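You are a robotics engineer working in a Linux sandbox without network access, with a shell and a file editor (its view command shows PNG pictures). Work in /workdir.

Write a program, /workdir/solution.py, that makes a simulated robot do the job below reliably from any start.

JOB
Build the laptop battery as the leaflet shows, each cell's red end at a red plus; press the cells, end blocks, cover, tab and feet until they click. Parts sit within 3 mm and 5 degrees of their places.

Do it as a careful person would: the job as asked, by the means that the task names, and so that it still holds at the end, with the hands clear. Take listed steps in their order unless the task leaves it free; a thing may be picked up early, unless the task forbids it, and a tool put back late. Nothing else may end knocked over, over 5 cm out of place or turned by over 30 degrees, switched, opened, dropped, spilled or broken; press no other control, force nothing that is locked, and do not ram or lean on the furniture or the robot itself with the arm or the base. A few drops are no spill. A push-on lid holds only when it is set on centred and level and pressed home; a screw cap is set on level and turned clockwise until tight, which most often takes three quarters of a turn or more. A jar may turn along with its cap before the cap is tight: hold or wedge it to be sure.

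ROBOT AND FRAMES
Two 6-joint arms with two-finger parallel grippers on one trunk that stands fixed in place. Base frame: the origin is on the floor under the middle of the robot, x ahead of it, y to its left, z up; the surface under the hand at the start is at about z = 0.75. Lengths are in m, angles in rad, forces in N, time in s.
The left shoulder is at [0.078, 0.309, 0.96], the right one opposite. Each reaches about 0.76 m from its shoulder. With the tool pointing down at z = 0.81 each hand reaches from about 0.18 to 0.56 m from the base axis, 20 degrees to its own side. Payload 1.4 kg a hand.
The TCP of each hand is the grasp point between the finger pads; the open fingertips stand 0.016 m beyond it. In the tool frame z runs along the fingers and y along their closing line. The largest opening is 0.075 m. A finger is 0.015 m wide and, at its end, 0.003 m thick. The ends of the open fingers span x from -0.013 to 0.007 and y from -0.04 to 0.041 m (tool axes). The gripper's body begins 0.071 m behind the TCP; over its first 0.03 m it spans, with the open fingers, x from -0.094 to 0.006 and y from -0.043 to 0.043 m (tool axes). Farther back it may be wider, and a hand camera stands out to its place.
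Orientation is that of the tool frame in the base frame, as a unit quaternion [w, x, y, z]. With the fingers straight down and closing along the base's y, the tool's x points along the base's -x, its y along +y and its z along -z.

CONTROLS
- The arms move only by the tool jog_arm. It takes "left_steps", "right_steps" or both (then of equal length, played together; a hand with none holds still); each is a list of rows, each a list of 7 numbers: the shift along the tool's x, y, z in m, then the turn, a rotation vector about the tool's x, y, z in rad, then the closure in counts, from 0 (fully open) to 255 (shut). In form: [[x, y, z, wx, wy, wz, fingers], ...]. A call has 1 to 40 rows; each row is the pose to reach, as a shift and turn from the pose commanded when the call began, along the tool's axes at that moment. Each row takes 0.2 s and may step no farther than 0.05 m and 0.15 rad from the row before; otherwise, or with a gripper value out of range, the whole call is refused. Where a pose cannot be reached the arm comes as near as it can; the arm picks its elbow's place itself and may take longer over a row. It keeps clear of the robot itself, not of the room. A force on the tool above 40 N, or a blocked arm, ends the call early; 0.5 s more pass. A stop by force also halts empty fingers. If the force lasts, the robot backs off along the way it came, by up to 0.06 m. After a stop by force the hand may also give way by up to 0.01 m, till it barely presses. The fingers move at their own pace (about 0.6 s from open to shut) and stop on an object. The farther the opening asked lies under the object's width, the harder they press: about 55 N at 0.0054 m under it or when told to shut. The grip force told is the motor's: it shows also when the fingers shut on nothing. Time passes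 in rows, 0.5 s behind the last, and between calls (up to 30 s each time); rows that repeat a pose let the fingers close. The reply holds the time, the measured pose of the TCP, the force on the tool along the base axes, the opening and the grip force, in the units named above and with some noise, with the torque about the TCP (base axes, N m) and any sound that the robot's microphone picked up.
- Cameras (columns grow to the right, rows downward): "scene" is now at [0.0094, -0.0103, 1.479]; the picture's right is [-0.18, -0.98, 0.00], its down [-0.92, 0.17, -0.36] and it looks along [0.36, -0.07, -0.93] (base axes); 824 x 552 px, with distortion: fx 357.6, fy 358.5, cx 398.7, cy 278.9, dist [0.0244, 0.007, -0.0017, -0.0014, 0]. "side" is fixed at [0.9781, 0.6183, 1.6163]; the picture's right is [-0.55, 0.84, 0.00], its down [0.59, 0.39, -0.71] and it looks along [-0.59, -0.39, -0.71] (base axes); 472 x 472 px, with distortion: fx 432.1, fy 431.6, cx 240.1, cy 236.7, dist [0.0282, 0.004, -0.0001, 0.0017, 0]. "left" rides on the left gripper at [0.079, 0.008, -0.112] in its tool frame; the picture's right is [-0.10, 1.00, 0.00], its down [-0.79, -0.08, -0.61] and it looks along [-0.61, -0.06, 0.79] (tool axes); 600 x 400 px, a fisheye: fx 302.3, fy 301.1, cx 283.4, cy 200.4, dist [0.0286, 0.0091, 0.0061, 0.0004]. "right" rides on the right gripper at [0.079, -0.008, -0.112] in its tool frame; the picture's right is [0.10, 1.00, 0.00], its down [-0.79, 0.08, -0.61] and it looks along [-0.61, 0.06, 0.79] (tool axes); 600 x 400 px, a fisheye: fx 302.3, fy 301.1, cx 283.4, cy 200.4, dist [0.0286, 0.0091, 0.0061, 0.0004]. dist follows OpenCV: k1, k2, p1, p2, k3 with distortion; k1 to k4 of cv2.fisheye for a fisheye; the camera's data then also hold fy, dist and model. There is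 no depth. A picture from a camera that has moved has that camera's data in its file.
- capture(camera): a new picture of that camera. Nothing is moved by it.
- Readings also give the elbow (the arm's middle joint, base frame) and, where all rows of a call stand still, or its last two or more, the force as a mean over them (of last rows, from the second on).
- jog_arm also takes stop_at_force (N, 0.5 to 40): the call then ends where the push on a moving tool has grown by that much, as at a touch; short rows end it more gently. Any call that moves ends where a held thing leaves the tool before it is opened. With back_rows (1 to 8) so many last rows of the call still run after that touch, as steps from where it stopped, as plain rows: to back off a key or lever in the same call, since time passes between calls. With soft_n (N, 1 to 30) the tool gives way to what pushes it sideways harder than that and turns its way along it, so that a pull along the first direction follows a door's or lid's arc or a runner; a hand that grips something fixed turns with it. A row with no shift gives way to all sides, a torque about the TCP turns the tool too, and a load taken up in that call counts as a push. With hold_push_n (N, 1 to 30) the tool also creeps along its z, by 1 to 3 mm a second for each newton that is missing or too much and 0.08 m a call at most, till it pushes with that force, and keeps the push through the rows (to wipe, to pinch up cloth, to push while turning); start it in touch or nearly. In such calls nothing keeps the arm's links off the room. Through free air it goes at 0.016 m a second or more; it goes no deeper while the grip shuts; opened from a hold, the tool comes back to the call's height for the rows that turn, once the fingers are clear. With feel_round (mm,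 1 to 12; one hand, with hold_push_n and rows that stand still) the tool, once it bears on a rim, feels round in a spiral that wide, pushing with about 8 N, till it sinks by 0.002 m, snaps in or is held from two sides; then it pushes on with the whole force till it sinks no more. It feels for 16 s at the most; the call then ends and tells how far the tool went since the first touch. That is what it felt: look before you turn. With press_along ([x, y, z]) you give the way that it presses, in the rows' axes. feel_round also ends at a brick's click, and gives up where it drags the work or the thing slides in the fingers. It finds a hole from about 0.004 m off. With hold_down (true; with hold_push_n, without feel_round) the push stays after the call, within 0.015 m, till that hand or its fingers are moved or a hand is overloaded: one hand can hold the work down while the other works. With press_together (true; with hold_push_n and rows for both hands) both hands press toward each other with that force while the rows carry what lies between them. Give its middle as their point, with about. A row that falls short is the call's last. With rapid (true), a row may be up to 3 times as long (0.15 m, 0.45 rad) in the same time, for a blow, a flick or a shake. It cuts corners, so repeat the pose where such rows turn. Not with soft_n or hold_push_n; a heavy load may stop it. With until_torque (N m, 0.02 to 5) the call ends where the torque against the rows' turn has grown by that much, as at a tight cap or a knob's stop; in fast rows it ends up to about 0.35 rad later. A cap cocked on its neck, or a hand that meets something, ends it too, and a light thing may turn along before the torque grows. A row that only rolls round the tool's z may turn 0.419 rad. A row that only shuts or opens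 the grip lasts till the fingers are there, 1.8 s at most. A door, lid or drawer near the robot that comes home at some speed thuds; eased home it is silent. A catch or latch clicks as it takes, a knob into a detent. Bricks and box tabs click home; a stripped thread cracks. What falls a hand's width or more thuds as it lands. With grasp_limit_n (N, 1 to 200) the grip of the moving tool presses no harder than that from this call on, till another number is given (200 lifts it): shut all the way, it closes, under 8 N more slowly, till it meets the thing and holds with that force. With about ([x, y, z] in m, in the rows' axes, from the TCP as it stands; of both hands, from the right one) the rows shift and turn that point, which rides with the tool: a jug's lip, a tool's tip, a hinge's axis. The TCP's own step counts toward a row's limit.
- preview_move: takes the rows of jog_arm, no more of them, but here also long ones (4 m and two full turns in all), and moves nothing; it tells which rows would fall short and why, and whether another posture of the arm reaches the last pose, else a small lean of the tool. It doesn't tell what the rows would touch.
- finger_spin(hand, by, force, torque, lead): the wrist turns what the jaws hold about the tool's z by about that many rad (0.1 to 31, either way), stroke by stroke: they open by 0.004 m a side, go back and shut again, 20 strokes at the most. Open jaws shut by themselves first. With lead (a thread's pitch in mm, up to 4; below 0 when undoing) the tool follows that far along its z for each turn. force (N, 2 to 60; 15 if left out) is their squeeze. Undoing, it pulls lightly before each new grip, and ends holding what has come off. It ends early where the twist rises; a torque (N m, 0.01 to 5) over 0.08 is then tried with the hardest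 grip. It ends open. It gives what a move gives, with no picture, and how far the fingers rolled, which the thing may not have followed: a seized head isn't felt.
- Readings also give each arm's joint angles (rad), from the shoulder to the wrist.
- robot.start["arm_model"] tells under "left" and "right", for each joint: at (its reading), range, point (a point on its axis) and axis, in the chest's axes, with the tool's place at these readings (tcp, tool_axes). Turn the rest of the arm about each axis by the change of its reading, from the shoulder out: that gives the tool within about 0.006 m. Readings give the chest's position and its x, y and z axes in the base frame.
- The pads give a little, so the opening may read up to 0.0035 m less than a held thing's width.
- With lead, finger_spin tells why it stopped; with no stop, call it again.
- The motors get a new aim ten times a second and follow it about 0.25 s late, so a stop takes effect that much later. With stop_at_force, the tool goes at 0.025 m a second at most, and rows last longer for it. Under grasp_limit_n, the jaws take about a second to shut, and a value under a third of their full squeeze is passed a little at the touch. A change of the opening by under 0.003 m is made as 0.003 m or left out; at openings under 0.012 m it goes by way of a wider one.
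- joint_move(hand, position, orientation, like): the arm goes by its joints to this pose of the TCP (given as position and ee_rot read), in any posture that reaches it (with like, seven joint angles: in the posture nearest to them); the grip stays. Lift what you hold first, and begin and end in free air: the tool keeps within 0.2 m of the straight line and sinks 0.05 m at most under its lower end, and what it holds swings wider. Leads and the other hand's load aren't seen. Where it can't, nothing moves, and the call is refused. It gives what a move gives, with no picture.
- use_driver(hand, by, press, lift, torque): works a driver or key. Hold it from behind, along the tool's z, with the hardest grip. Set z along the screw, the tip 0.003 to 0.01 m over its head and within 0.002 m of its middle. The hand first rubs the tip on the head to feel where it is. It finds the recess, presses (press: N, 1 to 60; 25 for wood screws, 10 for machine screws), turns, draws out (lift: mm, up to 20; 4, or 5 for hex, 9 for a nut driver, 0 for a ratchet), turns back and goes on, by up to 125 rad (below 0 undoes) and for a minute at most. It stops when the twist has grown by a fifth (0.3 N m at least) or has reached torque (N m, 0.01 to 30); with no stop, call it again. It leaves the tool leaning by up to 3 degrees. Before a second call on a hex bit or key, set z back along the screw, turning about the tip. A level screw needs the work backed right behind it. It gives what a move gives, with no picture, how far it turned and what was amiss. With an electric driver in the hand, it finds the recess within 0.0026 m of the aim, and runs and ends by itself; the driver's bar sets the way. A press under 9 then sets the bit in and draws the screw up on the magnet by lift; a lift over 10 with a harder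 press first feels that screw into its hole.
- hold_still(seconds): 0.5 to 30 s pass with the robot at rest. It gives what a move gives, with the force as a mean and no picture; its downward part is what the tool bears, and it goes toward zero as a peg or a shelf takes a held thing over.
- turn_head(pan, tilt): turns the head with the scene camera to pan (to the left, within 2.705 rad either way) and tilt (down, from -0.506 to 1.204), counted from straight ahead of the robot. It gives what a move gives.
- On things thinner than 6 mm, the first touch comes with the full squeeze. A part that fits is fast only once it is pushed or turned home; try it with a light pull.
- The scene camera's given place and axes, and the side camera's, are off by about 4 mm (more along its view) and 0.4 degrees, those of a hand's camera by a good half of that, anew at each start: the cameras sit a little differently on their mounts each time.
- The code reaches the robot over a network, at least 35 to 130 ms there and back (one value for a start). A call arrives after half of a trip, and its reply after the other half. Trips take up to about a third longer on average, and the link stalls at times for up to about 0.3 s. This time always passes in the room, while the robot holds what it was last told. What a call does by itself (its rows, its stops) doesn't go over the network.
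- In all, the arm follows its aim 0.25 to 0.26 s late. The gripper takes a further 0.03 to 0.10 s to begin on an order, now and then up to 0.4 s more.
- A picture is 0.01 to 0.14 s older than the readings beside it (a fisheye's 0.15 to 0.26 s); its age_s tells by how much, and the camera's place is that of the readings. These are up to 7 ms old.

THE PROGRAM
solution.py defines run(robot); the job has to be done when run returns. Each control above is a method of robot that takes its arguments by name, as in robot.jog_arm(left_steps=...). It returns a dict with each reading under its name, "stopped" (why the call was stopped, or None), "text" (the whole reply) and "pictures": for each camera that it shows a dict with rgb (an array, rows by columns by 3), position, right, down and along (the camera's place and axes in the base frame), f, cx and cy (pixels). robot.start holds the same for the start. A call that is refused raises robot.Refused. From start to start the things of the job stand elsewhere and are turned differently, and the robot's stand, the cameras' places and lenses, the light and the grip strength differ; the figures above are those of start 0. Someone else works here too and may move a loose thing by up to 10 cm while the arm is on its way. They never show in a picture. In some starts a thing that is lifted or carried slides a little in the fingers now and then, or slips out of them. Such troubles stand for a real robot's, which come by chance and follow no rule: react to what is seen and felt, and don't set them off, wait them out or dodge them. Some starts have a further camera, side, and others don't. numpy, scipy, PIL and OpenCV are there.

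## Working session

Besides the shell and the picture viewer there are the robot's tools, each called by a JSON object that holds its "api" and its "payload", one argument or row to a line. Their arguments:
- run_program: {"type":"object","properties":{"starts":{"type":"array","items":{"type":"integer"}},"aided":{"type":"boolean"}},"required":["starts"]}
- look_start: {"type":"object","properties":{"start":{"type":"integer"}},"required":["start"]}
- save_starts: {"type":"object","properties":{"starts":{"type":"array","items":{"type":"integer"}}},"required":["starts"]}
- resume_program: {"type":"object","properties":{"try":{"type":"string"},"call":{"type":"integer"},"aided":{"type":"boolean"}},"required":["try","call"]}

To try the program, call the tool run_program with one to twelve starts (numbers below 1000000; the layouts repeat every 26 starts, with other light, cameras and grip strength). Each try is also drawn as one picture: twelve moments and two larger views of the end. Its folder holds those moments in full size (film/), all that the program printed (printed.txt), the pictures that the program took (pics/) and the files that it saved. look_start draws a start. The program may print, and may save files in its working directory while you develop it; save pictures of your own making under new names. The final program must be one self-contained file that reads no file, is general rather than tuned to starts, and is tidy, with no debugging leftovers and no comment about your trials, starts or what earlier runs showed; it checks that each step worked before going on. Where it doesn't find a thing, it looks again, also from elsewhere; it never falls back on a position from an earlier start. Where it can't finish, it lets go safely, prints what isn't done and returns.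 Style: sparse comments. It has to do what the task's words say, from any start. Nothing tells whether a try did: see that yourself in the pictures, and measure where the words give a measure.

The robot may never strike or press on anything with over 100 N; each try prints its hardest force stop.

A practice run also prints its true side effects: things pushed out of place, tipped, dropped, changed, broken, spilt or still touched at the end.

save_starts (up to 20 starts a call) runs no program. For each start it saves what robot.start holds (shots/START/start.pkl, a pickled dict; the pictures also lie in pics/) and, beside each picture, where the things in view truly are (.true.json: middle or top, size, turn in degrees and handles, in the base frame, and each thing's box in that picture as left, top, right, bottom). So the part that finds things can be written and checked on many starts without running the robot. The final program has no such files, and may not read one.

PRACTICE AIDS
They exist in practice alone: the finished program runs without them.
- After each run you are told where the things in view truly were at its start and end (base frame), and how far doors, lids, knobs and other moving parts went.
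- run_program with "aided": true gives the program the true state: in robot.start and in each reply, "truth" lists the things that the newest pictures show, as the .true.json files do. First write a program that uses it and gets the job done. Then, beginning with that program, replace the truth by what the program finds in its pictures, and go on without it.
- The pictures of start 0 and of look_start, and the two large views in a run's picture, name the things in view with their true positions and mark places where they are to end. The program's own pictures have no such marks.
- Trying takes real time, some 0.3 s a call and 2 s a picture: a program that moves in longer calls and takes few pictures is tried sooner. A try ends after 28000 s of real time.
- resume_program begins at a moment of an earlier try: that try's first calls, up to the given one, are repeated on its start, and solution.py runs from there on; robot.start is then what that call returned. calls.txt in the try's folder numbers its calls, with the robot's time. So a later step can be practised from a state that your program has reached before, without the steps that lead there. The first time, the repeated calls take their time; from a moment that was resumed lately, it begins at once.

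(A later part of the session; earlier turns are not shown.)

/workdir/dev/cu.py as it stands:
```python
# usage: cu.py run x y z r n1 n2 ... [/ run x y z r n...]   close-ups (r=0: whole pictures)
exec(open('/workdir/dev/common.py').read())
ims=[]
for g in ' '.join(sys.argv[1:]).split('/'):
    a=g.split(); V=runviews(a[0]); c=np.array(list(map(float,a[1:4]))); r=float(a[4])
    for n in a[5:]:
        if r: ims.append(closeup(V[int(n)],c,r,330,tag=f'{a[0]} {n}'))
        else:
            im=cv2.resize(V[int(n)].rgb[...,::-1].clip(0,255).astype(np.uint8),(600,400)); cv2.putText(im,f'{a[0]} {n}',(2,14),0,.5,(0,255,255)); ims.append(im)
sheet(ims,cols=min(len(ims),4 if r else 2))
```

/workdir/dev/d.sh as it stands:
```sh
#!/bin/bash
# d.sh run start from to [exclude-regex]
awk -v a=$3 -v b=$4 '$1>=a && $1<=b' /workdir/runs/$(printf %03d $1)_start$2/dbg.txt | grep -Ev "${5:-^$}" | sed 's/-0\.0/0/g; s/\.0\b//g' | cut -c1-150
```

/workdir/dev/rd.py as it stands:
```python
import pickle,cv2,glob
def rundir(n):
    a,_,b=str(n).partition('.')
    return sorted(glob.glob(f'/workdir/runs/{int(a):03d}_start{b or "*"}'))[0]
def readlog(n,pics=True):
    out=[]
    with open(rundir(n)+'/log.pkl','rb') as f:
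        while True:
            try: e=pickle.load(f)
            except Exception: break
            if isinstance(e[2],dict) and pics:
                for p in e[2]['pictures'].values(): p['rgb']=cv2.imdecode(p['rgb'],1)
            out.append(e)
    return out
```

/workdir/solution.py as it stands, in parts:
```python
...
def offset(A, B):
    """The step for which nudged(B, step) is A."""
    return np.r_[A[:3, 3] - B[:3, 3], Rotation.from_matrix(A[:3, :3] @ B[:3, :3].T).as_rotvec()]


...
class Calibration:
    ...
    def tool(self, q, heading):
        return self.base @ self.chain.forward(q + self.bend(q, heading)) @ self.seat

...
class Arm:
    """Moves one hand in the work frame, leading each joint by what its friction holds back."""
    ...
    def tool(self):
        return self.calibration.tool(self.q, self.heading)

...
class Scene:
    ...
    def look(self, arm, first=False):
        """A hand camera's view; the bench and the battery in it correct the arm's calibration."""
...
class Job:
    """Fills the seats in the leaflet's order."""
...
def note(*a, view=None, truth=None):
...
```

```bash
cd /workdir; dev/d.sh 26 19 0 214 "found|shell" | cut -c1-118 | awk '{k=$2} k=="look"{ if ($4+0<0.5||$5+0<0.5) print; next} {print}' | head -150
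```

```text
4 head view 0.54 
7 RELOCATE 0.24/834 0.62/767 0.66/816 0.66/819 [-3.6 -1.2 6.8 1.1 2.6 -1] 
18 RELOCATE 0.43/718 0.66/665 0.68/729 0.67/726 [-3.6 -2.4 6.1 -2.6 -2.1 -0.4] 
22 polarity 7.82 0.35 6 
22 ===== gauge 
24 look r 0.48/156 0.76/159 [-1.6 2 -0.7 0 0 0] 
24 measure gauge 1.12 True [343.3 -81.9 -2.5 0 0 -23.9] 
24 refine gauge 0.76/192 True [343.4 -81.9 -2.5 -0.2 0 -23.3] 
24 plan right 1.69 True take [340.7 -88 15.1 -179.9 43.8 -113.3] leave [-115.4 -6.6 31.5 180 44 -90.1] 
27 look r 0.45/145 0.77/13 [0.5 0.5 0 -0.1 0.1 0] 
27 refine gauge 0.05/156 False [344.4 -79 -2.2 -0.7 -0.3 -21.9] 
27 TROUBLE the gauge is not under the fingers 
30 look r 0.46/276 0.78/737 [2.4 3 0.1 0.3 -0.3 -0.2] 
32 measure gauge 1.94 False [339.9 -130.5 0 -13.5 -90 0] 
32 TROUBLE the gauge is not where it was 
36 measure gauge 1.11 True [359.8 -18.6 -2.5 0 0 158] 
36 refine gauge 0.70/210 True [359.7 -18.6 -2.5 0.1 0 158.3] 
36 plan right 4.68 False take [360.2 -18.8 12.7 -179.9 -4 158.3] leave [225.6 -55 22.7 180 -4 180] 
39 look r 0.73/121 0.00/0 [-0.6 0.9 1 0.1 0.2 -0.3] 
39 refine gauge 0.79/204 True [359.1 -18.7 -2.6 0.1 -0.2 158] 
40 landed [1.3 0.3 0.7 0.1 0 -0.2] 
41 width 29.10 30.00 
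42 look r 0.75/128 0.00/0 [0.2 0.4 0.4 0.1 0 0] 
42 hold 0.69/179 [0.1 -0.1 0.3 0 0.8 -0.1] 29.10 
47 look r 0.88/177 0.41/26 [1 0.1 0.2 0.1 -0.1 0.1] 
47 hold 0.57/181 [-0.1 0 0.1 0.1 0 -0.1] 29.10 
47 hold 0.57/174 [-0.7 0 1 0.1 -0.5 -0.2] 29.10 
48 set down [0.8 -1.8 0 -0.4 -0.3 -0.1] 
53 measure gauge 1.31 True [225 -56.9 7.5 0 0 0.1] 
53 refine gauge 0.78/166 True [224.9 -56.7 7.4 -0.2 0 -0.2] 
53 plan right 1.71 True take [224.8 -63.4 25 -180 43.8 -90.2] leave [-115.2 -6.5 31.5 -180 44 -90.1] 
56 look r 0.63/164 0.48/170 [0.2 -0.9 -0.7 0 0.2 -0.1] 
56 refine gauge 0.51/189 True [225.1 -57.1 7.4 -0.3 0.1 -0.3] TRUE [224.9 -55.6 7] y0 t0
57 landed [-0.8 -1.5 -0.4 0 0 0.1] 
58 width 19.10 20.00 
59 look r 0.41/408 0.37/129 [-0.5 1 0 -0.1 -0.2 0.1] 
59 hold 0.48/110 [-0.6 -0.2 0 0 -0.3 -0.2] 19.10 
64 hold 0.55/104 [-0.1 0 -0.1 0 -0.1 0] 19.10 
64 hold 0.55/104 [0.3 0 -0.8 0 0 0] 19.10 
66 eased in [1 1] [-0.8 -0.2 2.6 0.1 -0.4 0.3] [] 
71 hold 0.54/116 [-0.4 0 -0.2 -0.1 -1.9 0] 19.10 
71 hold 0.55/115 [-0.2 -0.1 -0.8 -0.1 -2.4 0.1] 19.10 
71 TROUBLE the right hand cannot reach 
75 look r 0.68/233 0.38/147 [-0.2 0.3 0.1 0.1 0.1 0.1] 
75 hold 0.42/103 [0.1 -0.1 0.3 0 1.7 -0.1] 19.10 
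75 hold 0.45/107 [-1 0.1 2.5 0.1 1.4 -0.1] 19.10 
76 set down [-0.4 -2.8 -1.2 -0.7 -0.2 -0.2] 
83 measure gauge 1.24 True [223.8 -57.1 7.5 0 0 -149.6] TRUE [223.9 -55.7 7] y30 t0
83 refine gauge 0.69/218 True [223.9 -57 7.5 0 -0.1 -150.6] TRUE [223.9 -55.7 7] y30 t0
83 plan right 1.77 True take [227.2 -62.8 25 179.8 43.9 -60.7] leave [-115.9 -6.2 31.5 -180 44 -90.2] 
86 look r 0.67/231 0.40/155 [0.4 -0.1 0 0.1 0.1 0] 
86 refine gauge 0.50/191 True [224.6 -57 7.5 0.1 0.1 -150.7] TRUE [223.9 -55.7 7] y30 t0
87 landed [1.3 -0.1 0.3 0.2 -0.1 0.2] 
88 width 18.70 20.00 
89 look r 0.60/263 0.34/91 [-0.3 0.1 0.1 0 0 0] 
89 hold 0.45/99 [-0.1 -0.1 0.3 0.1 -0.6 -0.2] 18.70 
94 hold 0.52/110 [0.1 0 -0.1 -0.1 -0.4 0.1] 18.70 
94 hold 0.52/111 [0.7 -0.1 -1.1 -0.1 -0.2 0.1] 18.70 
96 eased in [1 1] [0.4 -2.1 -0.1 0 -0.2 0.1] [] 
101 refine gauge 0.70/151 True [-116 0.4 13.4 -0.2 0.2 179.6] TRUE [-115.7 -0.9 14] y0 t0
101 in seat [-0.2 0.5 0.9 0.2 -0.2 -0.3] 
103 touch [0.7 -2.9 -2.5 -0.6 -0.3 0.1] 
104 press 14 [0.5 0.3 -0.8 0.1 0.1 0] ['heard: snap'] 
105 ===== contact block 
107 measure block 1.06 True [334.8 21 -2.5 0 0 165.2] TRUE [334.3 22.3 -3] y-14 t0
107 refine block 0.70/298 True [334.9 21.1 -2.5 -0.1 -0.1 165.7] TRUE [334.3 22.3 -3] y-14 t0
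107 plan right 1.30 True take [335.5 17.3 16.3 173.4 23.9 -107] leave [115 -4.1 32.8 180 24 -90.1] 
110 refine block 0.59/331 True [334.8 20.5 -2.6 0 -0.1 165.7] TRUE [334.3 22.3 -3] y-14 t0
111 landed [2.1 -0.8 0.6 0.1 0 -0.7] 
112 width 19.10 20.00 
113 look r 0.48/57 0.00/0 [0 0.2 0.5 0.1 0.1 0] 
113 hold 0.40/293 [-0.7 0 -0.3 0 -0.2 0] 19.10 
118 hold 0.37/301 [-0.1 0 -0.1 0 -0.6 0] 19.10 
118 hold 0.37/302 [0.3 -0.1 -0.8 0 -0.5 0] 19.10 
120 eased in [1 1] [1.6 -4.2 3.7 -0.8 -0.7 0] [] 
125 hold 0.37/298 [0 0 0 0 0 0] 19.10 
125 hold 0.37/297 [0.1 0 -0.1 0.1 0 0] 19.10 
127 eased in [1 -1] [-6.5 29.2 8.5 5.7 1.6 -0.3] [] 
132 hold 0.34/294 [0 0 0 0 0.9 0] 19.10 
132 hold 0.29/309 [1.2 0 0.4 0 -4.7 -0.1] 19.10 
134 eased in [1 1] [1.3 -3.3 3.9 -0.4 -0.6 -0.1] [] 
139 hold 0.34/293 [0 0 0 0 0.2 0] 19.10 
139 hold 0.34/296 [0.2 0 -0.2 0 0.4 0] 19.10 
141 eased in [1 -1] [-6.5 30.2 8.1 5.9 1.5 -0.3] [] 
142 TROUBLE the contact block does not go in 
146 hold 0.28/299 [0.5 -0.1 0.3 0 0.4 -0.1] 19.10 
146 hold 0.28/299 [0.3 -0.1 1 0 1.1 -0.1] 19.10 
147 set down [-1.3 -3.8 -2.7 -0.8 0.1 0.3] 
154 measure block 1.10 True [224.9 -57.1 7.5 0 0 0.1] TRUE [224.9 -55.6 7] y0 t0
154 refine block 0.79/319 True [225.3 -56.8 7.5 0 0 0.1] TRUE [224.9 -55.6 7] y0 t0
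154 plan right 0.64 True take [228.2 -56.8 23.4 180 -20 -179.9] leave [118.2 0.4 29.9 -180 -20 180] 
157 refine block 0.58/325 True [225.5 -56.9 7.5 0 0.1 0.2] TRUE [224.9 -55.6 7] y0 t0
158 landed [-2 -2.3 -2.8 -0.5 0 0.1] 
160 landed [-1.7 0.6 0.3 0.2 -0.1 0.3] 
161 width 35.10 36.00 
162 hold 0.67/312 [0 -0.1 0 -0.1 0.1 0.1] 35.10 
167 hold 0.68/313 [0.1 0 0 0 0.5 0] 35.10 
167 hold 0.68/317 [0.1 0 0.2 0 1.2 0] 35.10 
169 eased in [1 1] [0.7 -2.7 -0.2 -0.8 0.6 -0.1] [] 
174 hold 0.70/316 [-0.1 0 0 0 -0.3 0] 35.10 
174 hold 0.70/316 [-0.1 0 0.1 0 -0.3 0] 35.10 
176 eased in [1 -1] [0.1 1.3 -0.5 -0.4 1 -0.2] [] 
181 refine block 0.66/298 True [116.1 0.6 14 0.8 0.6 0.4] TRUE [116.4 0.4 14] y1 t0
181 in seat [0.1 0.2 1.5 0.8 0.6 0.4] 
183 touch [-0.7 -2.8 -2.2 -0.7 -0.3 -0.1] 
184 press 14 [-0.7 -0.8 -0.5 0 -0.1 0.2] ['heard: snap'] 
185 ===== cell 1 
187 measure cell 0.80 True [-183.1 -39.4 9 0 0 0] TRUE [-181.9 -41 9] y0 t2
187 refine cell 0.66/186 True [-182.8 -39.5 8.7 -0.1 -0.7 -0.9] TRUE [-181.9 -41 9] y0 t2
187 plan right 2.49 True take [-169.9 -42.2 20.9 -164.8 38.3 8.8] leave [-55.4 15.4 31 -164.5 39 9.8] 
190 look r 0.42/238 0.66/306 [1.2 0.4 0 0.1 -0.1 0.1] 
190 refine cell 0.45/175 True [-183.8 -39.7 8.6 -0.1 -0.3 -0.7] TRUE [-181.9 -41 9] y0 t2
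191 landed [-1.5 2.5 2.1 0.6 0.1 0] 
193 landed [-0.4 -1.2 -0.6 -0.2 0 0] 
194 width 16.80 18.00 
195 look r 0.41/200 0.64/464 [0.4 -0.1 0.2 -0.1 0 0] 
195 hold 0.52/83 [-2.7 -0.1 -0.6 0 0.2 0] 16.80 
196 TROUBLE the right arm stopped short: stopped in row 4 (right hand): the held thing left the tool; the commanded po
201 look r 0.49/222 0.78/976 [-0.2 -0.2 -1.6 -0.1 -0.1 0] 
203 measure cell 0.78 True [-183.2 19.1 9 0 0 1.5] TRUE [-182.1 18.3 9] y0 t14
203 refine cell 0.77/153 True [-182.5 18.6 8.8 0 -0.6 -0.4] TRUE [-182.1 18.3 9] y0 t14
203 plan right 5.96 True take [-162.6 14.5 20.6 -156 36.8 14.8] leave [-48.6 15.3 31 -164.5 39 9.8] 
206 RELOCATE 0.17/704 0.64/661 0.65/657 0.65/660 [1.6 -6 -1.4 -0.1 0 0.2] 
206 refine cell 0.47/130 True [-182.9 18.3 8.7 0 -0.4 -0.6] TRUE [-182.1 18.3 9] y0 t14
207 landed [-3.1 0.4 4.4 0.6 0.1 0.5] 
209 landed [-1.6 -1.2 3.7 0.3 0.1 0] 
211 landed [-2.1 0.3 3.2 0.5 0.2 0.3] 
213 landed [-1.9 0.5 3.1 0.2 0.3 0.1] 
214 TROUBLE something is in the way of the right hand 
214 TROUBLE the right hand cannot reach 
214 TROUBLE the right hand cannot reach 
214 TROUBLE the right hand cannot reach 
214 TROUBLE the right hand cannot reach 
214 TROUBLE the right hand cannot reach 
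214 TROUBLE the right hand cannot reach 
214 TROUBLE the right hand cannot reach 
214 TROUBLE the right hand cannot reach 
214 TROUBLE the right hand cannot reach 
214 TROUBLE the right hand cannot reach 
214 TROUBLE the right hand cannot reach 
```

```bash
cd /workdir && cat > dev/s.sh <<'E'
#!/bin/bash
# s.sh run start from to : short log
/workdir/dev/d.sh $1 $2 $3 $4 "found|look|hold|measure|width|polarity|head view" | tr -d '[]' | awk '$2=="shell"{h=$6+sqrt($7^2)*0.515+sqrt($8^2)*2.34; if(h>2.5) print; next} $2=="refine"{r=$0; next} $2=="in"||$2=="plan"{sub(/ True/,"",r); print r} {print}' | sed "s/'heard: //; s/ take / /; s/ leave / > /" | cut -c1-125
E
chmod +x dev/s.sh; dev/s.sh 26 11 60 260; echo; dev/s.sh 26 18 130 380
```

```text
61 landed -1 0.9 0.3 -0.1 0.1 0.1 
70 eased in 1 1 -2.4 -1.1 -0.2 -0.3 0.4 0  
75 refine gauge 0.90/165 -115.9 -0.3 13.3 -0.1 0.2 -0.5 TRUE -115.7 -1 14 y0 t0
75 in seat -0.1 0.1 0.8 -0.1 0.2 -0.5 
77 touch -0.2 -2.6 -2.1 -0.5 0.1 -0.2 
78 press 14 1.3 -0.1 0.2 -0.3 0.1 0  
79 press 20 0.4 0 -0.8 0.2 -0.1 0.1 snap' 
80 ===== contact block 
82 refine block 0.77/326 54.7 60.8 7.4 -0.1 0 -74.4 TRUE 55.2 61 7 y-74 t0
82 plan right 1.37 True 56.4 55 22.4 179.9 40 -74.4 > 121.1 -0.4 29 180 40 0 
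90 landed -1.2 -1.6 -1.1 -0.1 -0.1 0.2 
99 eased in 1 1 0.7 -1 -0.5 -0.4 0.1 -0.1  
104 refine block 0.79/291 115.9 -0.3 13.1 0.5 -0.4 -0.2 TRUE 116.3 -1 14 y0 t0
104 in seat 0.1 0.2 0.6 0.5 -0.4 -0.2 
106 touch -0.4 -0.8 -0.1 -0.3 -0.3 0.3 
107 press 14 -1 -0.2 -0.7 -0.5 -0.2 0.1 snap' 
108 ===== cell 1 
113 refine cell 0.70/171 -278.8 -98.2 8.9 0 0.3 0.1 TRUE -278 -97.9 9 y0 t2
113 plan left 0.72 True -281 -98.2 22 -180 -15.7 0.1 > -70.9 15.3 32.1 -173.8 -15.9 -1.7 
117 landed -0.9 -0.7 -0.3 -0.1 -0.1 0 
125 eased in 1 1 -1.5 -0.6 -1.6 -0.2 -0.1 0.2  
130 refine cell 0.48/190 -69.8 17 19.2 0 1.9 1.2 TRUE -70 16.8 19 y0 t7
130 in seat -0.3 0.2 7.1 0 2 1.2 
132 touch 0 -3.7 -2.7 -0.5 0.2 0 
133 press 14 -0.5 -3.7 -6 -1 0.3 -0.3 snap' 
134 ===== cell 2 
136 refine cell 0.69/172 -182.8 -39.9 8.9 -0.1 0.7 0.2 TRUE -182 -39.2 9 y0 t2
136 plan left 1.11 True -186.7 -39.9 22 179.9 -27.3 0.2 > -4.6 15.5 32 -173.2 -27.8 -3.2 
140 landed 0.5 -0.7 0.6 0 0.2 0 
148 eased in 1 1 0.3 -0.7 -1.5 -0.1 -0.4 0  
153 refine cell 0.47/192 -0.2 17.1 18.7 0 1.2 1.1 TRUE -1 17 19 y0 t8
153 in seat 0.4 0.3 6.6 0 1.2 1.1 
155 touch -1.1 -1.2 -4.2 -0.2 0.2 -0.1 
156 press 14 -1.8 -0.8 -5.2 -0.2 0.2 0.1 snap' 
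157 ===== cell 3 
159 refine cell 0.75/168 -277.8 -39.8 8.8 0 0 179.8 TRUE -278 -39.9 9 y-180 t2
159 plan left 2.31 True -271.8 -41.1 21 -172.1 39.7 4.9 > 62.3 14.2 31 164.5 39 170.1 
163 landed 1.8 -4.3 -2.9 -0.8 -0.2 -0.1 
165 landed 3.7 0 -0.7 -0.3 -0.3 -0.4 
167 landed 1 0.1 -0.9 -0.2 -0.2 -0.3 
175 eased in 1 1 0.4 -1.4 -0.9 -0.2 -0.2 -0.1  
180 TROUBLE the cell 3 is not seated 
186 refine cell 0.55/129 81 31.8 8.1 5.4 -0.9 -3.1 TRUE 68 17.2 19 y0 t10
186 plan right 2.94 True 93.8 29.9 20.5 -173 38.9 1.4 > 81.2 15.6 31.2 -172.2 39.7 5 
192 TROUBLE the cell is not under the fingers 
201 refine cell 0.49/176 66.7 18.1 15.9 35.2 2.9 0.8 TRUE 68 17.2 18 y0 t18
201 plan right 3.41 True 72.8 16.4 28.1 -169.6 38.4 6.9 > 73.8 15.7 31.6 -172.6 35.8 4.4 
205 landed 1.1 0.7 -0.5 0.2 0.1 0 
212 eased in 1 1 -4.1 -3 -2.6 -1.5 0.8 0.2  
218 eased in -1 -1 0.2 -2.3 0.6 -0.4 0.2 -0.1  
223 RELOCATE 0.51/1131 0.72/1120 0.71/1122 0.72/1125 -8.4 0.3 -0.8 0.2 0 0.1 
223 refine cell 0.51/184 69 18.1 18.7 -0.1 -13.9 0.7 TRUE 69 17.2 19 y1 t22
223 in seat -0.4 0.7 6.7 0 -13.9 0.6 
223 TROUBLE the cell 3 is not seated 
226 refine cell 0.55/174 69.2 17.8 19 -0.3 -14.1 1 TRUE 69 17.2 19 y1 t22
226 in seat -0.4 0.4 7 -0.1 -14.1 0.8 
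230 refine cell 0.44/169 66.6 19.5 15.8 -21.3 -13.2 1.4 TRUE 69 17.2 19 y1 t22
230 plan right 2.81 True 74.5 18.4 31 174.2 -14.7 -175.8 > 80.7 16.1 32 173.2 -27.8 -176.6 
235 landed 0.9 -0.3 -1.4 0.1 0 0.2 
237 landed 1.7 -1.1 -1.2 -0.4 -0.1 -0.3 
243 RELOCATE 0.33/452 0.47/507 0.44/620 0.45/560 -5.7 -8.6 0.4 3.6 1.3 -0.9 
243 shell 0.55/310 1.2 -0.9 7.2 4.8 -1.9 1.4 
243 TROUBLE the cell 3 does not go in 
247 RELOCATE 0.20/1096 0.56/1023 0.56/1031 0.56/1029 1.9 3.8 -8.1 -3.2 -0.2 -0.7 
248 set down 2.8 -2.5 -3 -0.9 -1.1 -0.1 
254 RELOCATE 0.23/1239 0.66/1230 0.66/1234 0.66/1235 1.8 -4.6 -4.6 -1 1.2 -0.8 
256 refine cell 0.72/166 192 -57.4 8.8 0 0.2 -150.5 TRUE 191.3 -57.7 9 y-151 t10
256 plan right 0.91 True 188.9 -59.2 22 -180 -24.2 29.5 > 73.3 17.1 32.1 173.4 -23.8 -176.6 
259 RELOCATE 0.32/965 0.59/1011 0.59/1006 0.59/1009 -5.2 -2.7 -6.6 -0.5 1.4 -0.1 
260 landed -2 -0.4 0.9 0.2 0.1 0.5 

130 landed 4.3 0 -1.2 -0.4 -0.3 -0.5 
132 landed 0 0 1 0.1 -0.1 -0.1 
141 eased in 1 1 2.6 -1.3 0.3 0.2 -0.6 -0.5  
148 eased in 1 -1 -0.9 13.1 1.2 2.6 0.1 -0.4  
155 eased in 1 1 0.9 1 -1.3 0.4 0 -0.5  
160 refine block 0.64/299 116.4 -0.3 13.7 -0.4 -0.1 178.9 TRUE 116.7 -1 14 y179 t0
160 in seat 0.3 0.2 1.1 0.4 0.1 -1.2 
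162 touch 0.5 -3.3 -0.7 -0.7 -0.1 -0.1 
163 press 14 1 0.1 -0.6 -0.1 -0.2 0 snap' 
164 ===== cell 1 
169 refine cell 0.68/185 -182.6 -39.4 8.9 0 0.7 0.2 TRUE -181.9 -39 9 y0 t2
169 plan left 0.82 True -187.2 -39.4 21.8 -180 31.3 -179.8 > -73.1 15.4 31.8 172.9 31.8 176.3 
173 landed -1.5 -0.1 -1.5 -0.2 0 0 
175 landed -3.2 0.4 -0.1 0.1 0.2 0 
177 landed -0.7 -3.3 -1.7 -0.4 0.1 0.2 
179 landed 1.8 -0.5 0.4 0 0 -0.1 
187 eased in 1 1 -1.2 -0.5 -0.2 -0.3 -0.2 0.2  
192 refine cell 0.49/180 -69.6 17 18.5 0 0.5 0.5 TRUE -69.4 17.6 19 y0 t13
192 in seat -0.2 0.2 6.5 0 0.5 0.5 
194 touch -1.6 -3.9 -4.2 -0.7 0.5 0.1 
195 press 14 0.2 -5 -6.8 -1.2 0.3 -0.3 snap' 
196 ===== cell 2 
198 refine cell 0.55/193 -238.3 16.3 9 -0.1 0.9 88.7 TRUE -237.2 18.1 9 y89 t143
198 plan left 1.32 True -238.5 9.7 20.9 -179.9 43.1 -91.2 > -7.2 15.5 30.8 171.7 43.7 174.2 
202 landed 0 -1.6 -0.9 -0.3 0 0 
210 eased in 1 1 0 -0.5 -0.5 -0.6 -0.4 0.1  
215 refine cell 0.44/177 0 17.2 18.3 0 0 0.9 TRUE -0.1 16.3 19 y0 t151
215 in seat 0.8 0.4 6.3 0.1 0 1 
217 touch -0.4 -2 -2.8 -0.4 0.1 -0.2 
218 press 14 1.6 -1.7 -5.9 -0.4 0.3 -0.2 snap' 
219 ===== cell 3 
221 refine cell 0.75/166 -277.8 -39.9 8.9 0 -0.3 180 TRUE -277.4 -39 9 y-180 t2
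221 plan left 4.54 True -272.3 -39.9 21.4 -180 36.3 0 > 62.9 12.7 30.9 157 33.8 166.7 
225 landed 0.4 0.4 -1.5 -0.2 0.3 0 
227 landed 1.1 1.6 1.3 0.1 -0.1 -0.1 
235 eased in 1 1 -0.3 -2.6 -0.1 -0.4 -0.2 -0.1  
241 refine cell 0.39/175 68.8 16.8 19.4 0 0.4 0.2 TRUE 69.1 15.1 19 y-1 t13
241 in seat 0.4 -0.1 7.4 0 0.4 0.3 
247 touch 1.5 -3.5 -2.4 -0.7 -0.3 0 
248 press 14 3.7 -14.8 -15 -3.6 -1 0.1 snap' 
249 ===== cell 4 
254 refine cell 0.71/165 -181.9 -97.9 8.8 0 -0.6 -179.9 TRUE -182 -97.3 9 y-180 t2
254 plan left 0.64 True -171.9 -99.3 21.9 173.6 -20.5 -177.7 > -79.6 -17.4 32.2 180 -20 -0.1 
258 landed 0.7 -0.4 -0.2 -0.2 -0.2 -0.3 
264 shell 0.51/351 -1.4 -0.4 0.1 -2.1 -0.7 -0.1 
266 eased in 1 1 0 -0.3 -1.2 -0.1 -0.1 0  
271 refine cell 0.38/198 -69.8 -17.4 19.6 0 3.2 0.9 TRUE -69 -17.7 19 y0 t7
271 in seat 0 0.3 7.6 0 3.2 0.9 
271 TROUBLE the cell 4 is not seated 
273 refine cell 0.38/191 -70.4 -18.3 20.7 0 3.5 1.6 TRUE -69 -17.7 19 y0 t7
273 in seat -0.7 -0.7 8.7 0 3.5 1.6 
277 refine cell 0.49/169 -69.7 -16.6 18.4 -42.4 -2.4 -4.3 TRUE -69 -17.7 19 y0 t7
277 plan left 3.37 True -74.9 -14.5 31 171 -34.1 0.4 > -74.5 -17.6 31.9 180 -32 0 
281 landed -1.5 0.8 0.5 -0.3 0.3 0.3 
287 shell 0.56/439 -1 -0.2 0.1 -2 -0.6 -0.4 
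289 eased in 1 1 -0.1 -1.3 -2.8 -0.7 -0.1 0.1  
294 refine cell 0.42/179 -69.3 -17.7 18.1 0 2 0.7 TRUE -69 -17.7 18 y0 t12
294 in seat 0.3 0 6.1 0 2 0.8 
296 touch -2.6 -1.9 -0.7 -0.6 0.4 -0.1 
297 press 14 -1.8 -1.5 -6.5 -0.8 0.2 0.1 snap' 
298 ===== cell 5 
300 refine cell 0.64/185 -297.6 -104 9 -0.1 0.2 -88 TRUE -297.2 -103.3 11 y-88 t11
300 plan left 3.26 False -297.5 -104.1 21.1 179.9 0.2 -88 > -278.4 -97.8 21.1 180 0 0 
304 landed 0.2 -1.4 -1.1 -0.2 -0.2 -0.3 
312 set down 0.1 -1.4 -1.5 -0.4 0.2 -0.1 
318 refine cell 0.71/168 -278.5 -98.2 8.9 0 0.5 0.1 TRUE -278.5 -97.2 9 y0 t14
318 plan left 0.71 True -283.1 -98.2 21.8 180 31.5 -179.9 > -5.1 -19.1 31.8 173 31.8 176.2 
322 landed -0.8 -2.2 -1 -0.5 -0.1 -0.1 
324 landed -0.7 -0.6 0.5 0 -0.1 0.3 
332 eased in 1 1 0.1 -0.7 -0.7 -0.4 -0.4 0  
337 refine cell 0.40/181 -1 -17.7 19.5 0 -2.6 0.4 TRUE -0.7 -17.8 19 y-1 t8
337 in seat -0.2 0 7.5 0 -2.6 0.4 
339 touch -2.7 -3.3 -3.5 -0.7 0.7 -0.1 
340 press 14 -1.3 -0.2 -3.3 -0.3 0.4 0.1  
341 press 20 0 -0.9 0.1 -0.1 0.1 0  
342 press 26 -2.1 1.1 -0.2 -0.7 0.6 0.3  
343 press 31 -0.7 0 -0.1 -0.2 0.4 0.1  
344 press 36 -0.3 0 -0.1 -0.3 0.5 0.1  
345 TROUBLE the cell 5 is not seated 
347 refine cell 0.49/166 -1.9 -18.3 16.9 -0.1 -4.4 0.5 TRUE -0.6 -16.8 15 y-1 t6
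347 in seat -1.3 -1 4.9 -0.1 -4.4 0.6 
351 refine cell 0.41/161 3.4 -15 11.1 9.7 -8 -2.3 TRUE -0.6 -16.8 15 y-1 t6
351 plan right 4.43 True 20.9 -15.2 26.2 -177.5 -28 176.2 > 18.8 -18.7 31.5 172.6 -35.8 -175.7 
359 landed -1.5 4.7 4.7 0.9 0.4 -0.1 
361 landed 0.4 -1.7 -3.6 -0.3 -0.2 0 
363 landed 0 -1.5 -2.5 -0.6 -0.3 -0.2 
365 landed 0 -2 -1.6 -0.3 0.1 0.4 
368 TROUBLE the grasp of the cell failed 
371 refine cell 0.40/184 -0.4 -18.4 16.8 0.1 -6.1 -1.3 TRUE -0.7 -17.8 15 y-1 t6
371 in seat -0.1 -1.2 4.8 0 -6.1 -1.3 
375 refine cell 0.27/152 -4.8 -14.1 10.2 26.4 -4.9 -0.6 TRUE -0.7 -17.8 15 y-1 t6
375 plan left 16.77 True -0.4 -13.9 25.5 -179.1 44.9 -180 > 5.4 -18.8 33.9 172.2 39.7 175 
```

```bash
cd /workdir && cat > tmp/c3.py <<'E'
import sys,glob,re; sys.path+=['dev']
from rd import readlog
import numpy as np
for d in sorted(glob.glob(sys.argv[1])):
    run=d[5:8]+'.'+d.split('start')[1]; L=[l.replace('[',' ').replace(']',' ').split() for l in open(d+'/dbg.txt')]
    seat=None; out=[]
    for i,l in enumerate(L):
        if l[1]=='=====': seat=' '.join(l[2:])
        if seat and seat.startswith('cell') and l[1]=='eased':
            s=f"{seat[-1]}:{l[3]} x{l[5]} z{l[7]}"
            for m in L[i+1:]:
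                if m[1] in('=====','eased'): break
                if m[1]=='in': s+=f" t{m[7]}"
                if m[1]=='press' and 'snap' in ' '.join(m): s+=f" P{m[2]}"
                if m[1]=='TROUBLE': s+=' FAIL'; break
            out.append(s)
    print(run,' | '.join(out))
E
python3 tmp/c3.py 'runs/02[3456]_*'; python3 dev/cu.py 26.18 0 -17 15 48 337 347 349 351 / 26.11 69 17 15 48 180 223 228 230
```

```text
023.1 1:1.0 x-0.6 z0.9 t-0.5 P14 | 2:1.0 x-0.3 z-0.2 t-0.3 P14 | 3:1.0 x-0.4 z0.5 | 3:-1.0 x2.0 z0.4 | 3:-1.0 x1.2 z-2.2 t4.3 FAIL | 3:1.0 x-11.8 z-0.6 | 3:-1.0 x5.1 z0.8 | 3:-1.0 x4.2 z1.0 | 3:1.0 x-15.4 z0.2 FAIL | 3:1.0 x1.3 z1.9 | 3:-1.0 x1.4 z-1.1 | 3:-1.0 x1.5 z-2.2 | 3:1.0 x-0.7 z-1.8 FAIL | 3:1.0 x0.0 z-2.1 | 3:-1.0 x0.9 z-2.4 t0.6 t0.3 FAIL
023.10 1:1.0 x-0.9 z-0.0 t-1.2 P14 | 2:1.0 x-0.1 z-0.4 t-0.7 P14 | 3:1.0 x-0.0 z-0.1 t-0.5 | 4:1.0 x-0.5 z-0.5 t1.1 P14 | 5:1.0 x0.1 z-0.8 t-0.8 P14 | 6:1.0 x0.0 z-0.3 t0.3 P26
023.17 1:1.0 x-1.1 z-0.4 t-1.7 P14 | 2:1.0 x-0.1 z0.1 t-0.8 P26 | 3:1.0 x-0.3 z-0.4 t0.7 P26 | 4:1.0 x0.2 z-0.2 t1.3 P14 | 5:1.0 x0.2 z-0.9 t0.6 P14 | 6:1.0 x-0.5 z-1.2 t-0.0 P36
023.7 1:1.0 x-0.8 z-0.0 t-1.5 P14 | 2:1.0 x0.1 z-0.1 t-0.4 P14 | 3:1.0 x-0.3 z-0.5 t-0.7 P14 | 4:1.0 x-0.7 z-0.3 t0.6 P20 | 5:1.0 x-0.1 z0.1 t0.2 P36 | 6:1.0 x-0.3 z-0.5 t0.4 P36
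024.0 1:1.0 x-1.3 z-0.6 t1.2 P14 | 2:1.0 x0.3 z-0.8 t0.8 P14 | 3:1.0 x0.0 z-0.8 t-0.5 P14 | 4:1.0 x0.5 z-0.4 t0.6 P14 | 5:1.0 x1.0 z-0.1 t1.3 P14 | 6:1.0 x0.6 z-0.3 t-0.6 P26
024.1 1:1.0 x-2.2 z1.4 t-1.3 P14 | 2:1.0 x-0.2 z0.2 t0.2 P14 | 3:1.0 x0.1 z-0.8 t-1.7 P14 | 4:1.0 x-0.1 z0.1 t-0.4 P14 | 5:1.0 x1.0 z-0.8 t0.9 P14 | 6:1.0 x-0.0 z-0.6 t0.8 P20
024.12 1:1.0 x-1.2 z-0.5 t-1.4 P14 | 2:1.0 x0.2 z-0.0 t-0.3 P14 | 3:1.0 x-0.4 z-2.0 t0.4 P31 | 4:1.0 x0.4 z-0.5 t1.1 P14 | 5:1.0 x0.5 z-0.4 t1.6 P20 | 6:1.0 x0.1 z0.0 t-0.1 P20
024.20 1:1.0 x-1.1 z-0.7 t-1.1 P14 | 2:1.0 x-0.2 z-0.2 t0.1 | 3:1.0 x0.0 z-0.2 t0.5 P20 | 4:1.0 x-0.1 z0.6 t0.5 P14 | 5:1.0 x-0.1 z-0.6 t0.7 P20 | 6:1.0 x-0.1 z-0.4 t0.8 P26
024.3 1:1.0 x-1.1 z-0.1 t-2.1 P14 | 2:1.0 x0.4 z-0.3 t-1.0 P14 | 3:1.0 x-0.3 z-1.6 t-2.8 | 4:1.0 x0.6 z-0.4 t-0.6 P14 | 5:1.0 x1.8 z-1.6 t-4.0 t-5.5 FAIL | 5:1.0 x-2.9 z4.0 | 5:-1.0 x2.6 z5.8 | 5:-1.0 x0.9 z3.1 | 5:1.0 x-3.0 z3.4 FAIL | 5:1.0 x0.4 z1.7 | 5:-1.0 x1.3 z1.2 FAIL
024.8 1:1.0 x-1.5 z0.3 t-0.3 P14 | 2:1.0 x0.2 z-0.2 t0.9 P20 | 3:1.0 x0.9 z-0.6 t-0.0 P20 | 4:1.0 x0.3 z-0.4 t1.1 P14 | 5:1.0 x0.6 z-0.0 t0.4 | 6:1.0 x0.1 z-0.4 t-0.3 P20
025.0 1:1.0 x-1.1 z-0.0 t0.4 P14 | 2:1.0 x-0.2 z-0.1 t1.5 P14 | 3:1.0 x-0.1 z-0.8 t-0.4 P14 | 4:1.0 x0.2 z0.4 t1.3 P14 | 5:1.0 x0.5 z-2.1 t1.5 P14 | 6:1.0 x0.6 z-0.0 t-1.5
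025.14 1:1.0 x-1.6 z-0.2 t-0.0 P14 | 2:1.0 x-0.5 z-0.6 t-0.5 P14 | 3:1.0 x0.0 z-0.5 t0.3 P14 | 4:1.0 x0.6 z-1.0 t2.0 P14 | 5:1.0 x0.5 z-0.2 t-0.4 P14 | 6:1.0 x-0.2 z-1.6 t0.5 P26
025.2 1:1.0 x-0.9 z-0.4 t-0.7 P14 | 2:1.0 x0.2 z-0.1 t-0.3 P14 | 3:1.0 x0.1 z-0.5 t-0.9 P14 | 4:1.0 x-0.1 z-0.4 t0.6 P14 | 5:1.0 x0.6 z-0.4 t-0.7 P14 | 6:1.0 x0.4 z0.0 t0.1 FAIL
025.3 1:1.0 x-2.0 z-0.1 t-1.8 | 2:1.0 x0.3 z0.4 t-0.7 P14 | 3:1.0 x-0.7 z-1.3 t-0.9 P36 | 4:1.0 x1.3 z0.3 t-0.1 P14 | 5:1.0 x0.6 z-0.7 t-0.7 P31 | 6:1.0 x0.7 z-0.4 t0.4 P26
025.4 1:1.0 x-0.3 z-0.1 t0.1 P26 | 2:1.0 x-0.2 z0.2 t-0.3 P31 | 3:1.0 x0.2 z-0.8 t-3.4 FAIL | 3:1.0 x0.0 z1.1 t0.5 P14 | 4:1.0 x0.2 z-0.4 t1.4 P26 | 5:1.0 x-0.1 z0.1 t0.7 P31 | 6:1.0 x0.3 z-0.4 t-0.3 P26
025.8 1:1.0 x-1.1 z0.2 t-0.3 P14 | 2:1.0 x0.1 z-0.1 t-0.3 P14 | 3:1.0 x0.4 z-0.1 t-0.6 P14 | 4:1.0 x0.5 z-1.0 t1.0 FAIL | 5:1.0 x0.5 z-1.2 t0.0 P20 | 6:1.0 x1.8 z-1.3 t0.8 P14
026.11 1:1.0 x-1.5 z-1.6 t2.0 P14 | 2:1.0 x0.3 z-1.5 t1.2 P14 | 3:1.0 x0.4 z-0.9 FAIL | 3:1.0 x-4.1 z-2.6 | 3:-1.0 x0.2 z0.6 t-13.9 FAIL
026.18 1:1.0 x-1.2 z-0.2 t0.5 P14 | 2:1.0 x-0.0 z-0.5 t0.0 P14 | 3:1.0 x-0.3 z-0.1 t0.4 P14 | 4:1.0 x-0.0 z-1.2 t3.2 FAIL | 4:1.0 x-0.1 z-2.8 t2.0 P14 | 5:1.0 x0.1 z-0.7 t-2.6 FAIL | 5:1.0 x5.7 z-6.8 | 5:-1.0 x12.5 z-27.5 | 5:-1.0 x8.1 z-30.6 FAIL
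026.19 
026.2 1:1.0 x-0.5 z1.0 t-3.8 FAIL | 1:1.0 x1.0 z-1.2 t-0.4 P14 | 2:1.0 x0.5 z-0.0 t-2.1 P14 | 3:1.0 x0.6 z-0.4 t-1.2 P14 | 4:1.0 x0.4 z-0.8 t1.4 P14 | 5:1.0 x-0.2 z-0.2 t0.1 P14 | 6:1.0 x0.4 z-0.8 t1.4 FAIL
026.23 1:1.0 x-0.9 z-1.2 t1.0 P14 | 2:1.0 x-0.7 z-0.7 t1.7 P14 | 3:1.0 x0.5 z-2.1 t0.4 P14 | 4:1.0 x-0.2 z-0.1 t-0.6 P14 | 5:1.0 x3.1 z0.1 t-1.7 | 6:1.0 x2.8 z-1.7 t-0.4 P20
026.4 1:1.0 x-0.7 z-0.4 t0.3 P14 | 2:1.0 x0.1 z-0.1 t0.2 P36 | 3:1.0 x0.1 z0.0 t0.4 P14 | 4:1.0 x0.1 z-0.2 t1.3 | 5:1.0 x0.3 z0.1 t0.2 | 6:1.0 x0.4 z-0.6 t0.3 P26
```

View /workdir/tmp/o1.png

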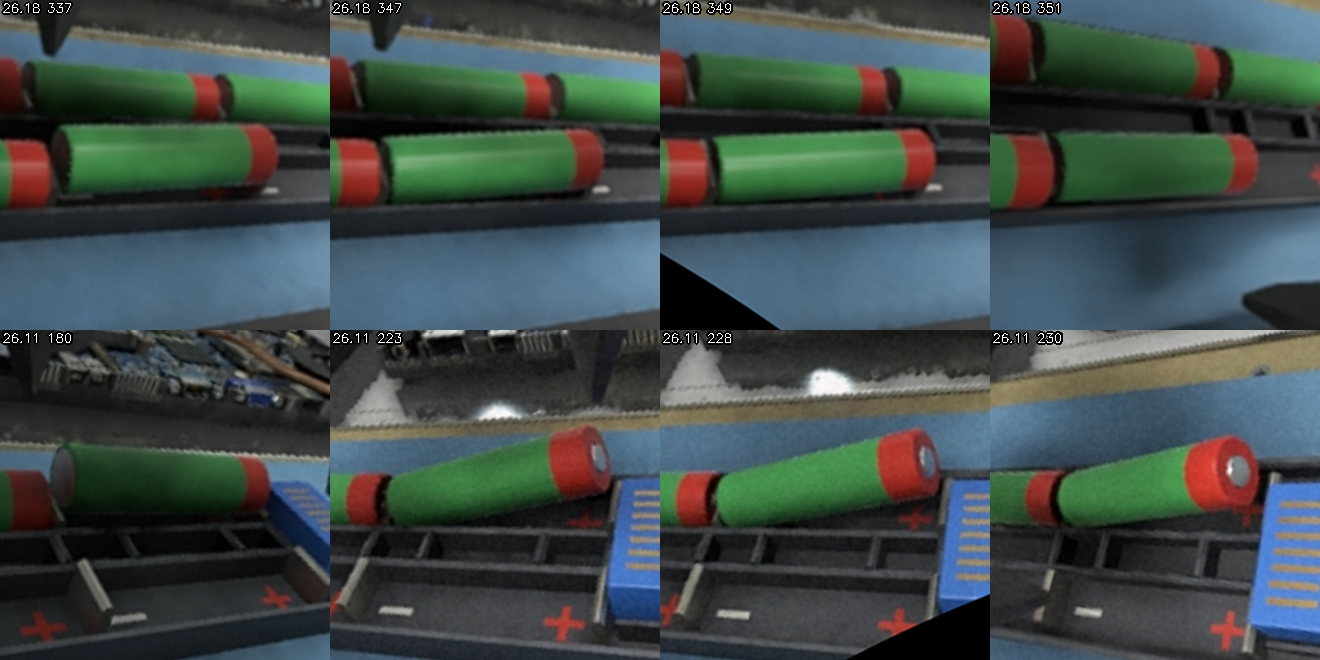

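```bash
cd /workdir && cat > tmp/c4.py <<'E'
import sys,glob,re
for d in sorted(glob.glob(sys.argv[1])):
    run=d[6:8]+'.'+d.split('start')[1]; L=[l.replace('[',' ').replace(']',' ').split() for l in open(d+'/dbg.txt')]
    seat=None
    for i,l in enumerate(L):
        if l[1]=='=====': seat=' '.join(l[2:])
        if l[1]=='in': t=l[7]; x=l[3]
        if l[1]=='look': arm=l[2]
        if seat and seat.startswith('cell') and l[1]=='touch':
            s=f"{run} {l[0]} c{seat[-1]}{arm} t{t} x{x} touch({l[2]},{l[3]},{l[4]})"; n=0; z=0
            for m in L[i+1:]:
                if m[1]!='press': break
                n+=1; s+=f" {m[3]}/{z+float(m[5]):.1f}"+('*' if 'snap' in ' '.join(m) else ''); z+=min(float(m[5]),0)
            if '*' not in s:
                for m in L[i+1+n:i+8+n]:
                    if m[1]=='refine': s+=' -> z'+m[-3]+' t'+m[9]; break
                    if m[1]=='=====': s+=' ok'; break
            if n!=1 or len(sys.argv)>2: print(s)
E
python3 tmp/c4.py 'runs/02[3456]_*'; python3 tmp/c4.py 'runs/025_start14' 1
```

```text
23.1 149 c3l t4.3 x1.1 touch(-1.3,2.9,-7.8) 1.0/-11.9 -0.9/-12.5 -1.0/-12.8 -1.4/-12.8 -1.2/-12.8 -> z22.0 t5.6
23.1 283 c3r t0.3 x-2.4 touch(0.5,-1.5,3.7) -0.4/0.3 0.1/0.3 0.3/0.4 -0.2/0.2 -0.8/0.3 -> z18.0 t2.7
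23.10 136 c3l t-0.5 x-0.3 touch(-2.8,-2.4,-2.3) -0.5/-3.2 -0.3/-3.4 -0.2/-3.5 -0.0/-3.3 ok
23.10 229 c6l t0.3 x-0.9 touch(-2.0,-3.7,-4.6) 0.1/-2.8 0.2/-3.2 1.1/-5.5*
23.17 149 c2l t-0.8 x0.4 touch(-3.7,-2.0,-0.9) -1.4/-3.2 -1.6/-3.6 -0.1/-6.2*
23.17 177 c3l t0.7 x-0.4 touch(-2.8,-2.9,-2.5) -1.5/-3.6 -1.5/-4.1 -0.9/-6.5*
23.17 254 c6l t-0.0 x-0.5 touch(-2.7,-4.0,-3.5) -1.3/-3.6 -1.0/-3.7 -0.6/-3.7 0.1/-4.0 -0.2/-6.5*
23.7 162 c4l t0.6 x-1.0 touch(-3.3,-2.1,-3.6) -2.0/-5.8 -1.5/-7.2*
23.7 188 c5l t0.2 x-0.8 touch(-1.6,-1.9,-2.6) -0.0/-3.1 -0.5/-3.5 -0.1/-3.5 0.0/-3.6 0.2/-6.6*
23.7 216 c6l t0.4 x-1.0 touch(-4.2,-1.8,-4.2) -1.2/-4.0 -1.5/-4.2 -1.3/-4.1 -1.0/-4.6 -0.5/-6.4*
24.0 215 c6l t-0.6 x-0.5 touch(-1.0,-2.4,-4.0) -0.6/-2.6 0.2/-3.0 -0.7/-5.8*
24.1 232 c6l t0.8 x-0.6 touch(-1.4,-3.2,-3.6) -0.6/-2.8 -0.7/-5.5*
24.12 150 c3l t0.4 x0.1 touch(-1.8,-2.7,-3.1) -0.4/-3.5 -0.8/-3.5 -0.5/-4.2 1.6/-6.7*
24.12 201 c5l t1.6 x-0.5 touch(-2.7,-1.4,-4.9) -0.9/-2.7 -1.3/-5.4*
24.12 226 c6l t-0.1 x-0.8 touch(-1.9,-0.7,-3.9) -0.9/-3.7 -0.7/-6.0*
24.20 160 c3r t0.5 x-1.2 touch(0.3,-0.3,1.3) -0.5/-3.6 -0.1/-6.7*
24.20 212 c5l t0.7 x-0.9 touch(-3.5,-2.2,-2.9) -1.6/-3.6 -0.8/-6.6*
24.20 254 c6l t0.8 x-1.0 touch(-2.4,-2.5,-3.6) -0.4/-3.4 -0.0/-3.4 0.2/-6.0*
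24.3 143 c3l t-2.8 x-0.2 touch(-3.2,-1.8,-4.5) -1.5/-1.8 -0.6/-2.0 -1.8/-2.2 ok
24.3 195 c5l t-4.0 x-0.8 touch(-1.7,-1.9,-4.9) -0.1/-2.2 -0.4/-2.2 -0.2/-2.2 0.3/-2.1 0.5/-2.3 -> z16.0 t-5.5
24.8 136 c2l t0.9 x-0.4 touch(-1.5,-2.6,-5.4) -0.1/-1.7 -0.0/-4.4*
24.8 160 c3l t-0.0 x0.0 touch(-0.5,-3.6,-2.7) -0.2/-3.5 0.6/-6.1*
24.8 211 c5l t0.4 x-0.4 touch(-2.0,-3.2,-3.2) -1.9/-3.8 -2.8/-4.3 -2.1/-4.3 ok
24.8 256 c6l t-0.3 x-0.4 touch(-2.2,-2.5,-3.2) -1.2/-4.3 -0.5/-7.3*
25.0 222 c6l t-1.5 x-0.4 touch(-3.3,-3.8,-3.9) -1.3/-2.7 -1.1/-3.0 -0.8/-3.0 ok
25.14 298 c6l t0.5 x-0.7 touch(-1.9,-2.8,-2.6) 0.2/-3.5 0.4/-3.9 0.2/-6.8*
25.2 256 c6l t-0.4 x-0.9 touch(-1.6,-2.9,-2.4) 0.5/-4.9 0.8/-6.6*
25.3 101 c1l t-1.8 x-0.0 touch(0.2,-1.5,-3.0) ok
25.3 150 c3l t-0.9 x0.2 touch(-2.1,-2.5,-3.0) -1.6/-3.6 -1.1/-4.2 -1.3/-4.2 -1.8/-4.3 -0.7/-6.3*
25.3 201 c5l t-0.7 x-0.9 touch(-3.3,-3.4,-6.1) -1.1/-3.0 -1.3/-3.4 -0.6/-3.5 -0.7/-5.7*
25.3 244 c6l t0.4 x-0.9 touch(-1.6,-2.6,-3.7) -0.0/-2.7 -0.9/-3.0 0.1/-5.6*
25.4 227 c1l t0.1 x0.0 touch(-3.7,-1.4,-3.4) -2.5/-3.1 -2.1/-3.3 -1.1/-5.5*
25.4 252 c2l t-0.3 x-0.3 touch(-1.3,-1.4,-4.7) 0.3/-2.8 -0.4/-3.3 0.8/-3.2 1.5/-5.6*
25.4 326 c4l t1.4 x-0.9 touch(-1.0,-3.1,-2.1) -1.2/-4.5 -1.3/-5.0 -1.0/-7.3*
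25.4 368 c5l t0.7 x-0.6 touch(-1.2,-2.0,-4.3) -1.0/-2.0 0.0/-2.0 -0.3/-2.3 0.7/-4.6*
25.4 411 c6l t-0.3 x-0.5 touch(-1.5,-2.3,-5.4) -0.7/-2.8 -0.3/-3.2 0.7/-5.7*
25.8 212 c5l t0.0 x-0.3 touch(-2.6,-2.8,-5.2) -1.0/-2.2 -2.7/-5.0*
26.18 339 c5l t-2.6 x-0.2 touch(-2.7,-3.3,-3.5) -1.3/-3.3 -0.0/-3.2 -2.1/-3.5 -0.7/-3.6 -0.3/-3.7 -> z15.0 t-4.4
26.2 272 c6l t1.0 x-0.8 touch(-2.4,-1.6,-3.6) -0.7/-3.6 -0.4/-5.5*
26.23 235 c5l t-1.7 x-0.6 touch(-0.2,-4.3,-3.5) -0.8/-2.8 1.6/-3.0 ok
26.23 266 c6l t-0.4 x0.3 touch(-1.3,-1.3,-2.9) -1.5/-3.4 -1.0/-6.3*
26.4 223 c2l t0.2 x-0.4 touch(-3.2,-3.0,-4.0) -1.6/-3.5 -1.9/-3.6 -2.1/-3.6 -1.5/-4.0 -1.0/-6.1*
26.4 273 c4l t1.3 x-0.7 touch(-1.4,-3.1,-2.9) -1.3/-3.3 -1.1/-3.7 -1.0/-3.9 -1.1/-3.9 ok
26.4 319 c5l t0.2 x-0.6 touch(-0.9,-2.7,-2.5) -0.6/-3.3 -0.8/-3.5 -0.1/-3.8 -0.2/-4.0 ok
26.4 364 c6l t0.3 x-0.7 touch(-2.4,-3.1,-4.3) -0.5/-3.8 -0.9/-4.4 0.3/-6.5*
25.14 174 c1l t-0.0 x-0.3 touch(0.5,-2.2,-0.1) 0.3/-6.6*
25.14 197 c2l t-0.5 x0.2 touch(0.4,-1.2,0.1) 1.4/-5.6*
25.14 223 c3l t0.3 x-0.3 touch(0.4,-1.6,-2.4) 0.9/-6.2*
25.14 250 c4l t2.0 x-0.9 touch(-0.2,-2.9,-3.6) 0.6/-5.8*
25.14 273 c5l t-0.4 x-0.6 touch(-0.3,-2.0,-3.0) 0.5/-5.5*
25.14 298 c6l t0.5 x-0.7 touch(-1.9,-2.8,-2.6) 0.2/-3.5 0.4/-3.9 0.2/-6.8*
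```

```bash
cd /workdir
cp solution.py tmp/sol026.py; cat > tmp/x1.py <<'E'
_REPLAY=('26.19',118)
_e=Job.ease_in
def ease(self,arm,seat,target,signs):
    if _LOG.n<118: return _e(self,arm,seat,target,signs)
    old=Arm.send
    def send(a,commands,**o):
        if len(commands)<20: return old(a,commands,**o)
        for i,j in ((0,5),(5,10),(10,13),(13,15),(15,18),(18,99)):
            old(a,list(commands[i:j])); t0=a.tool; v=self.scene.look(a)
            note('stage',j,offset(t0@a.hold,target),offset(a.tool@a.hold,target),a.tool@a.hold,truth=seat.kind)
    note('above',arm.tool@arm.hold,truth=seat.kind)
    Arm.send=send
    try: r=_e(self,arm,seat,target,signs)
    finally: Arm.send=old
    if signs[1]<0: raise SystemError('end')
    return False
Job.ease_in=ease
E
cat tmp/sol026.py tmp/x1.py > solution.py
```

```text
(no output)
```

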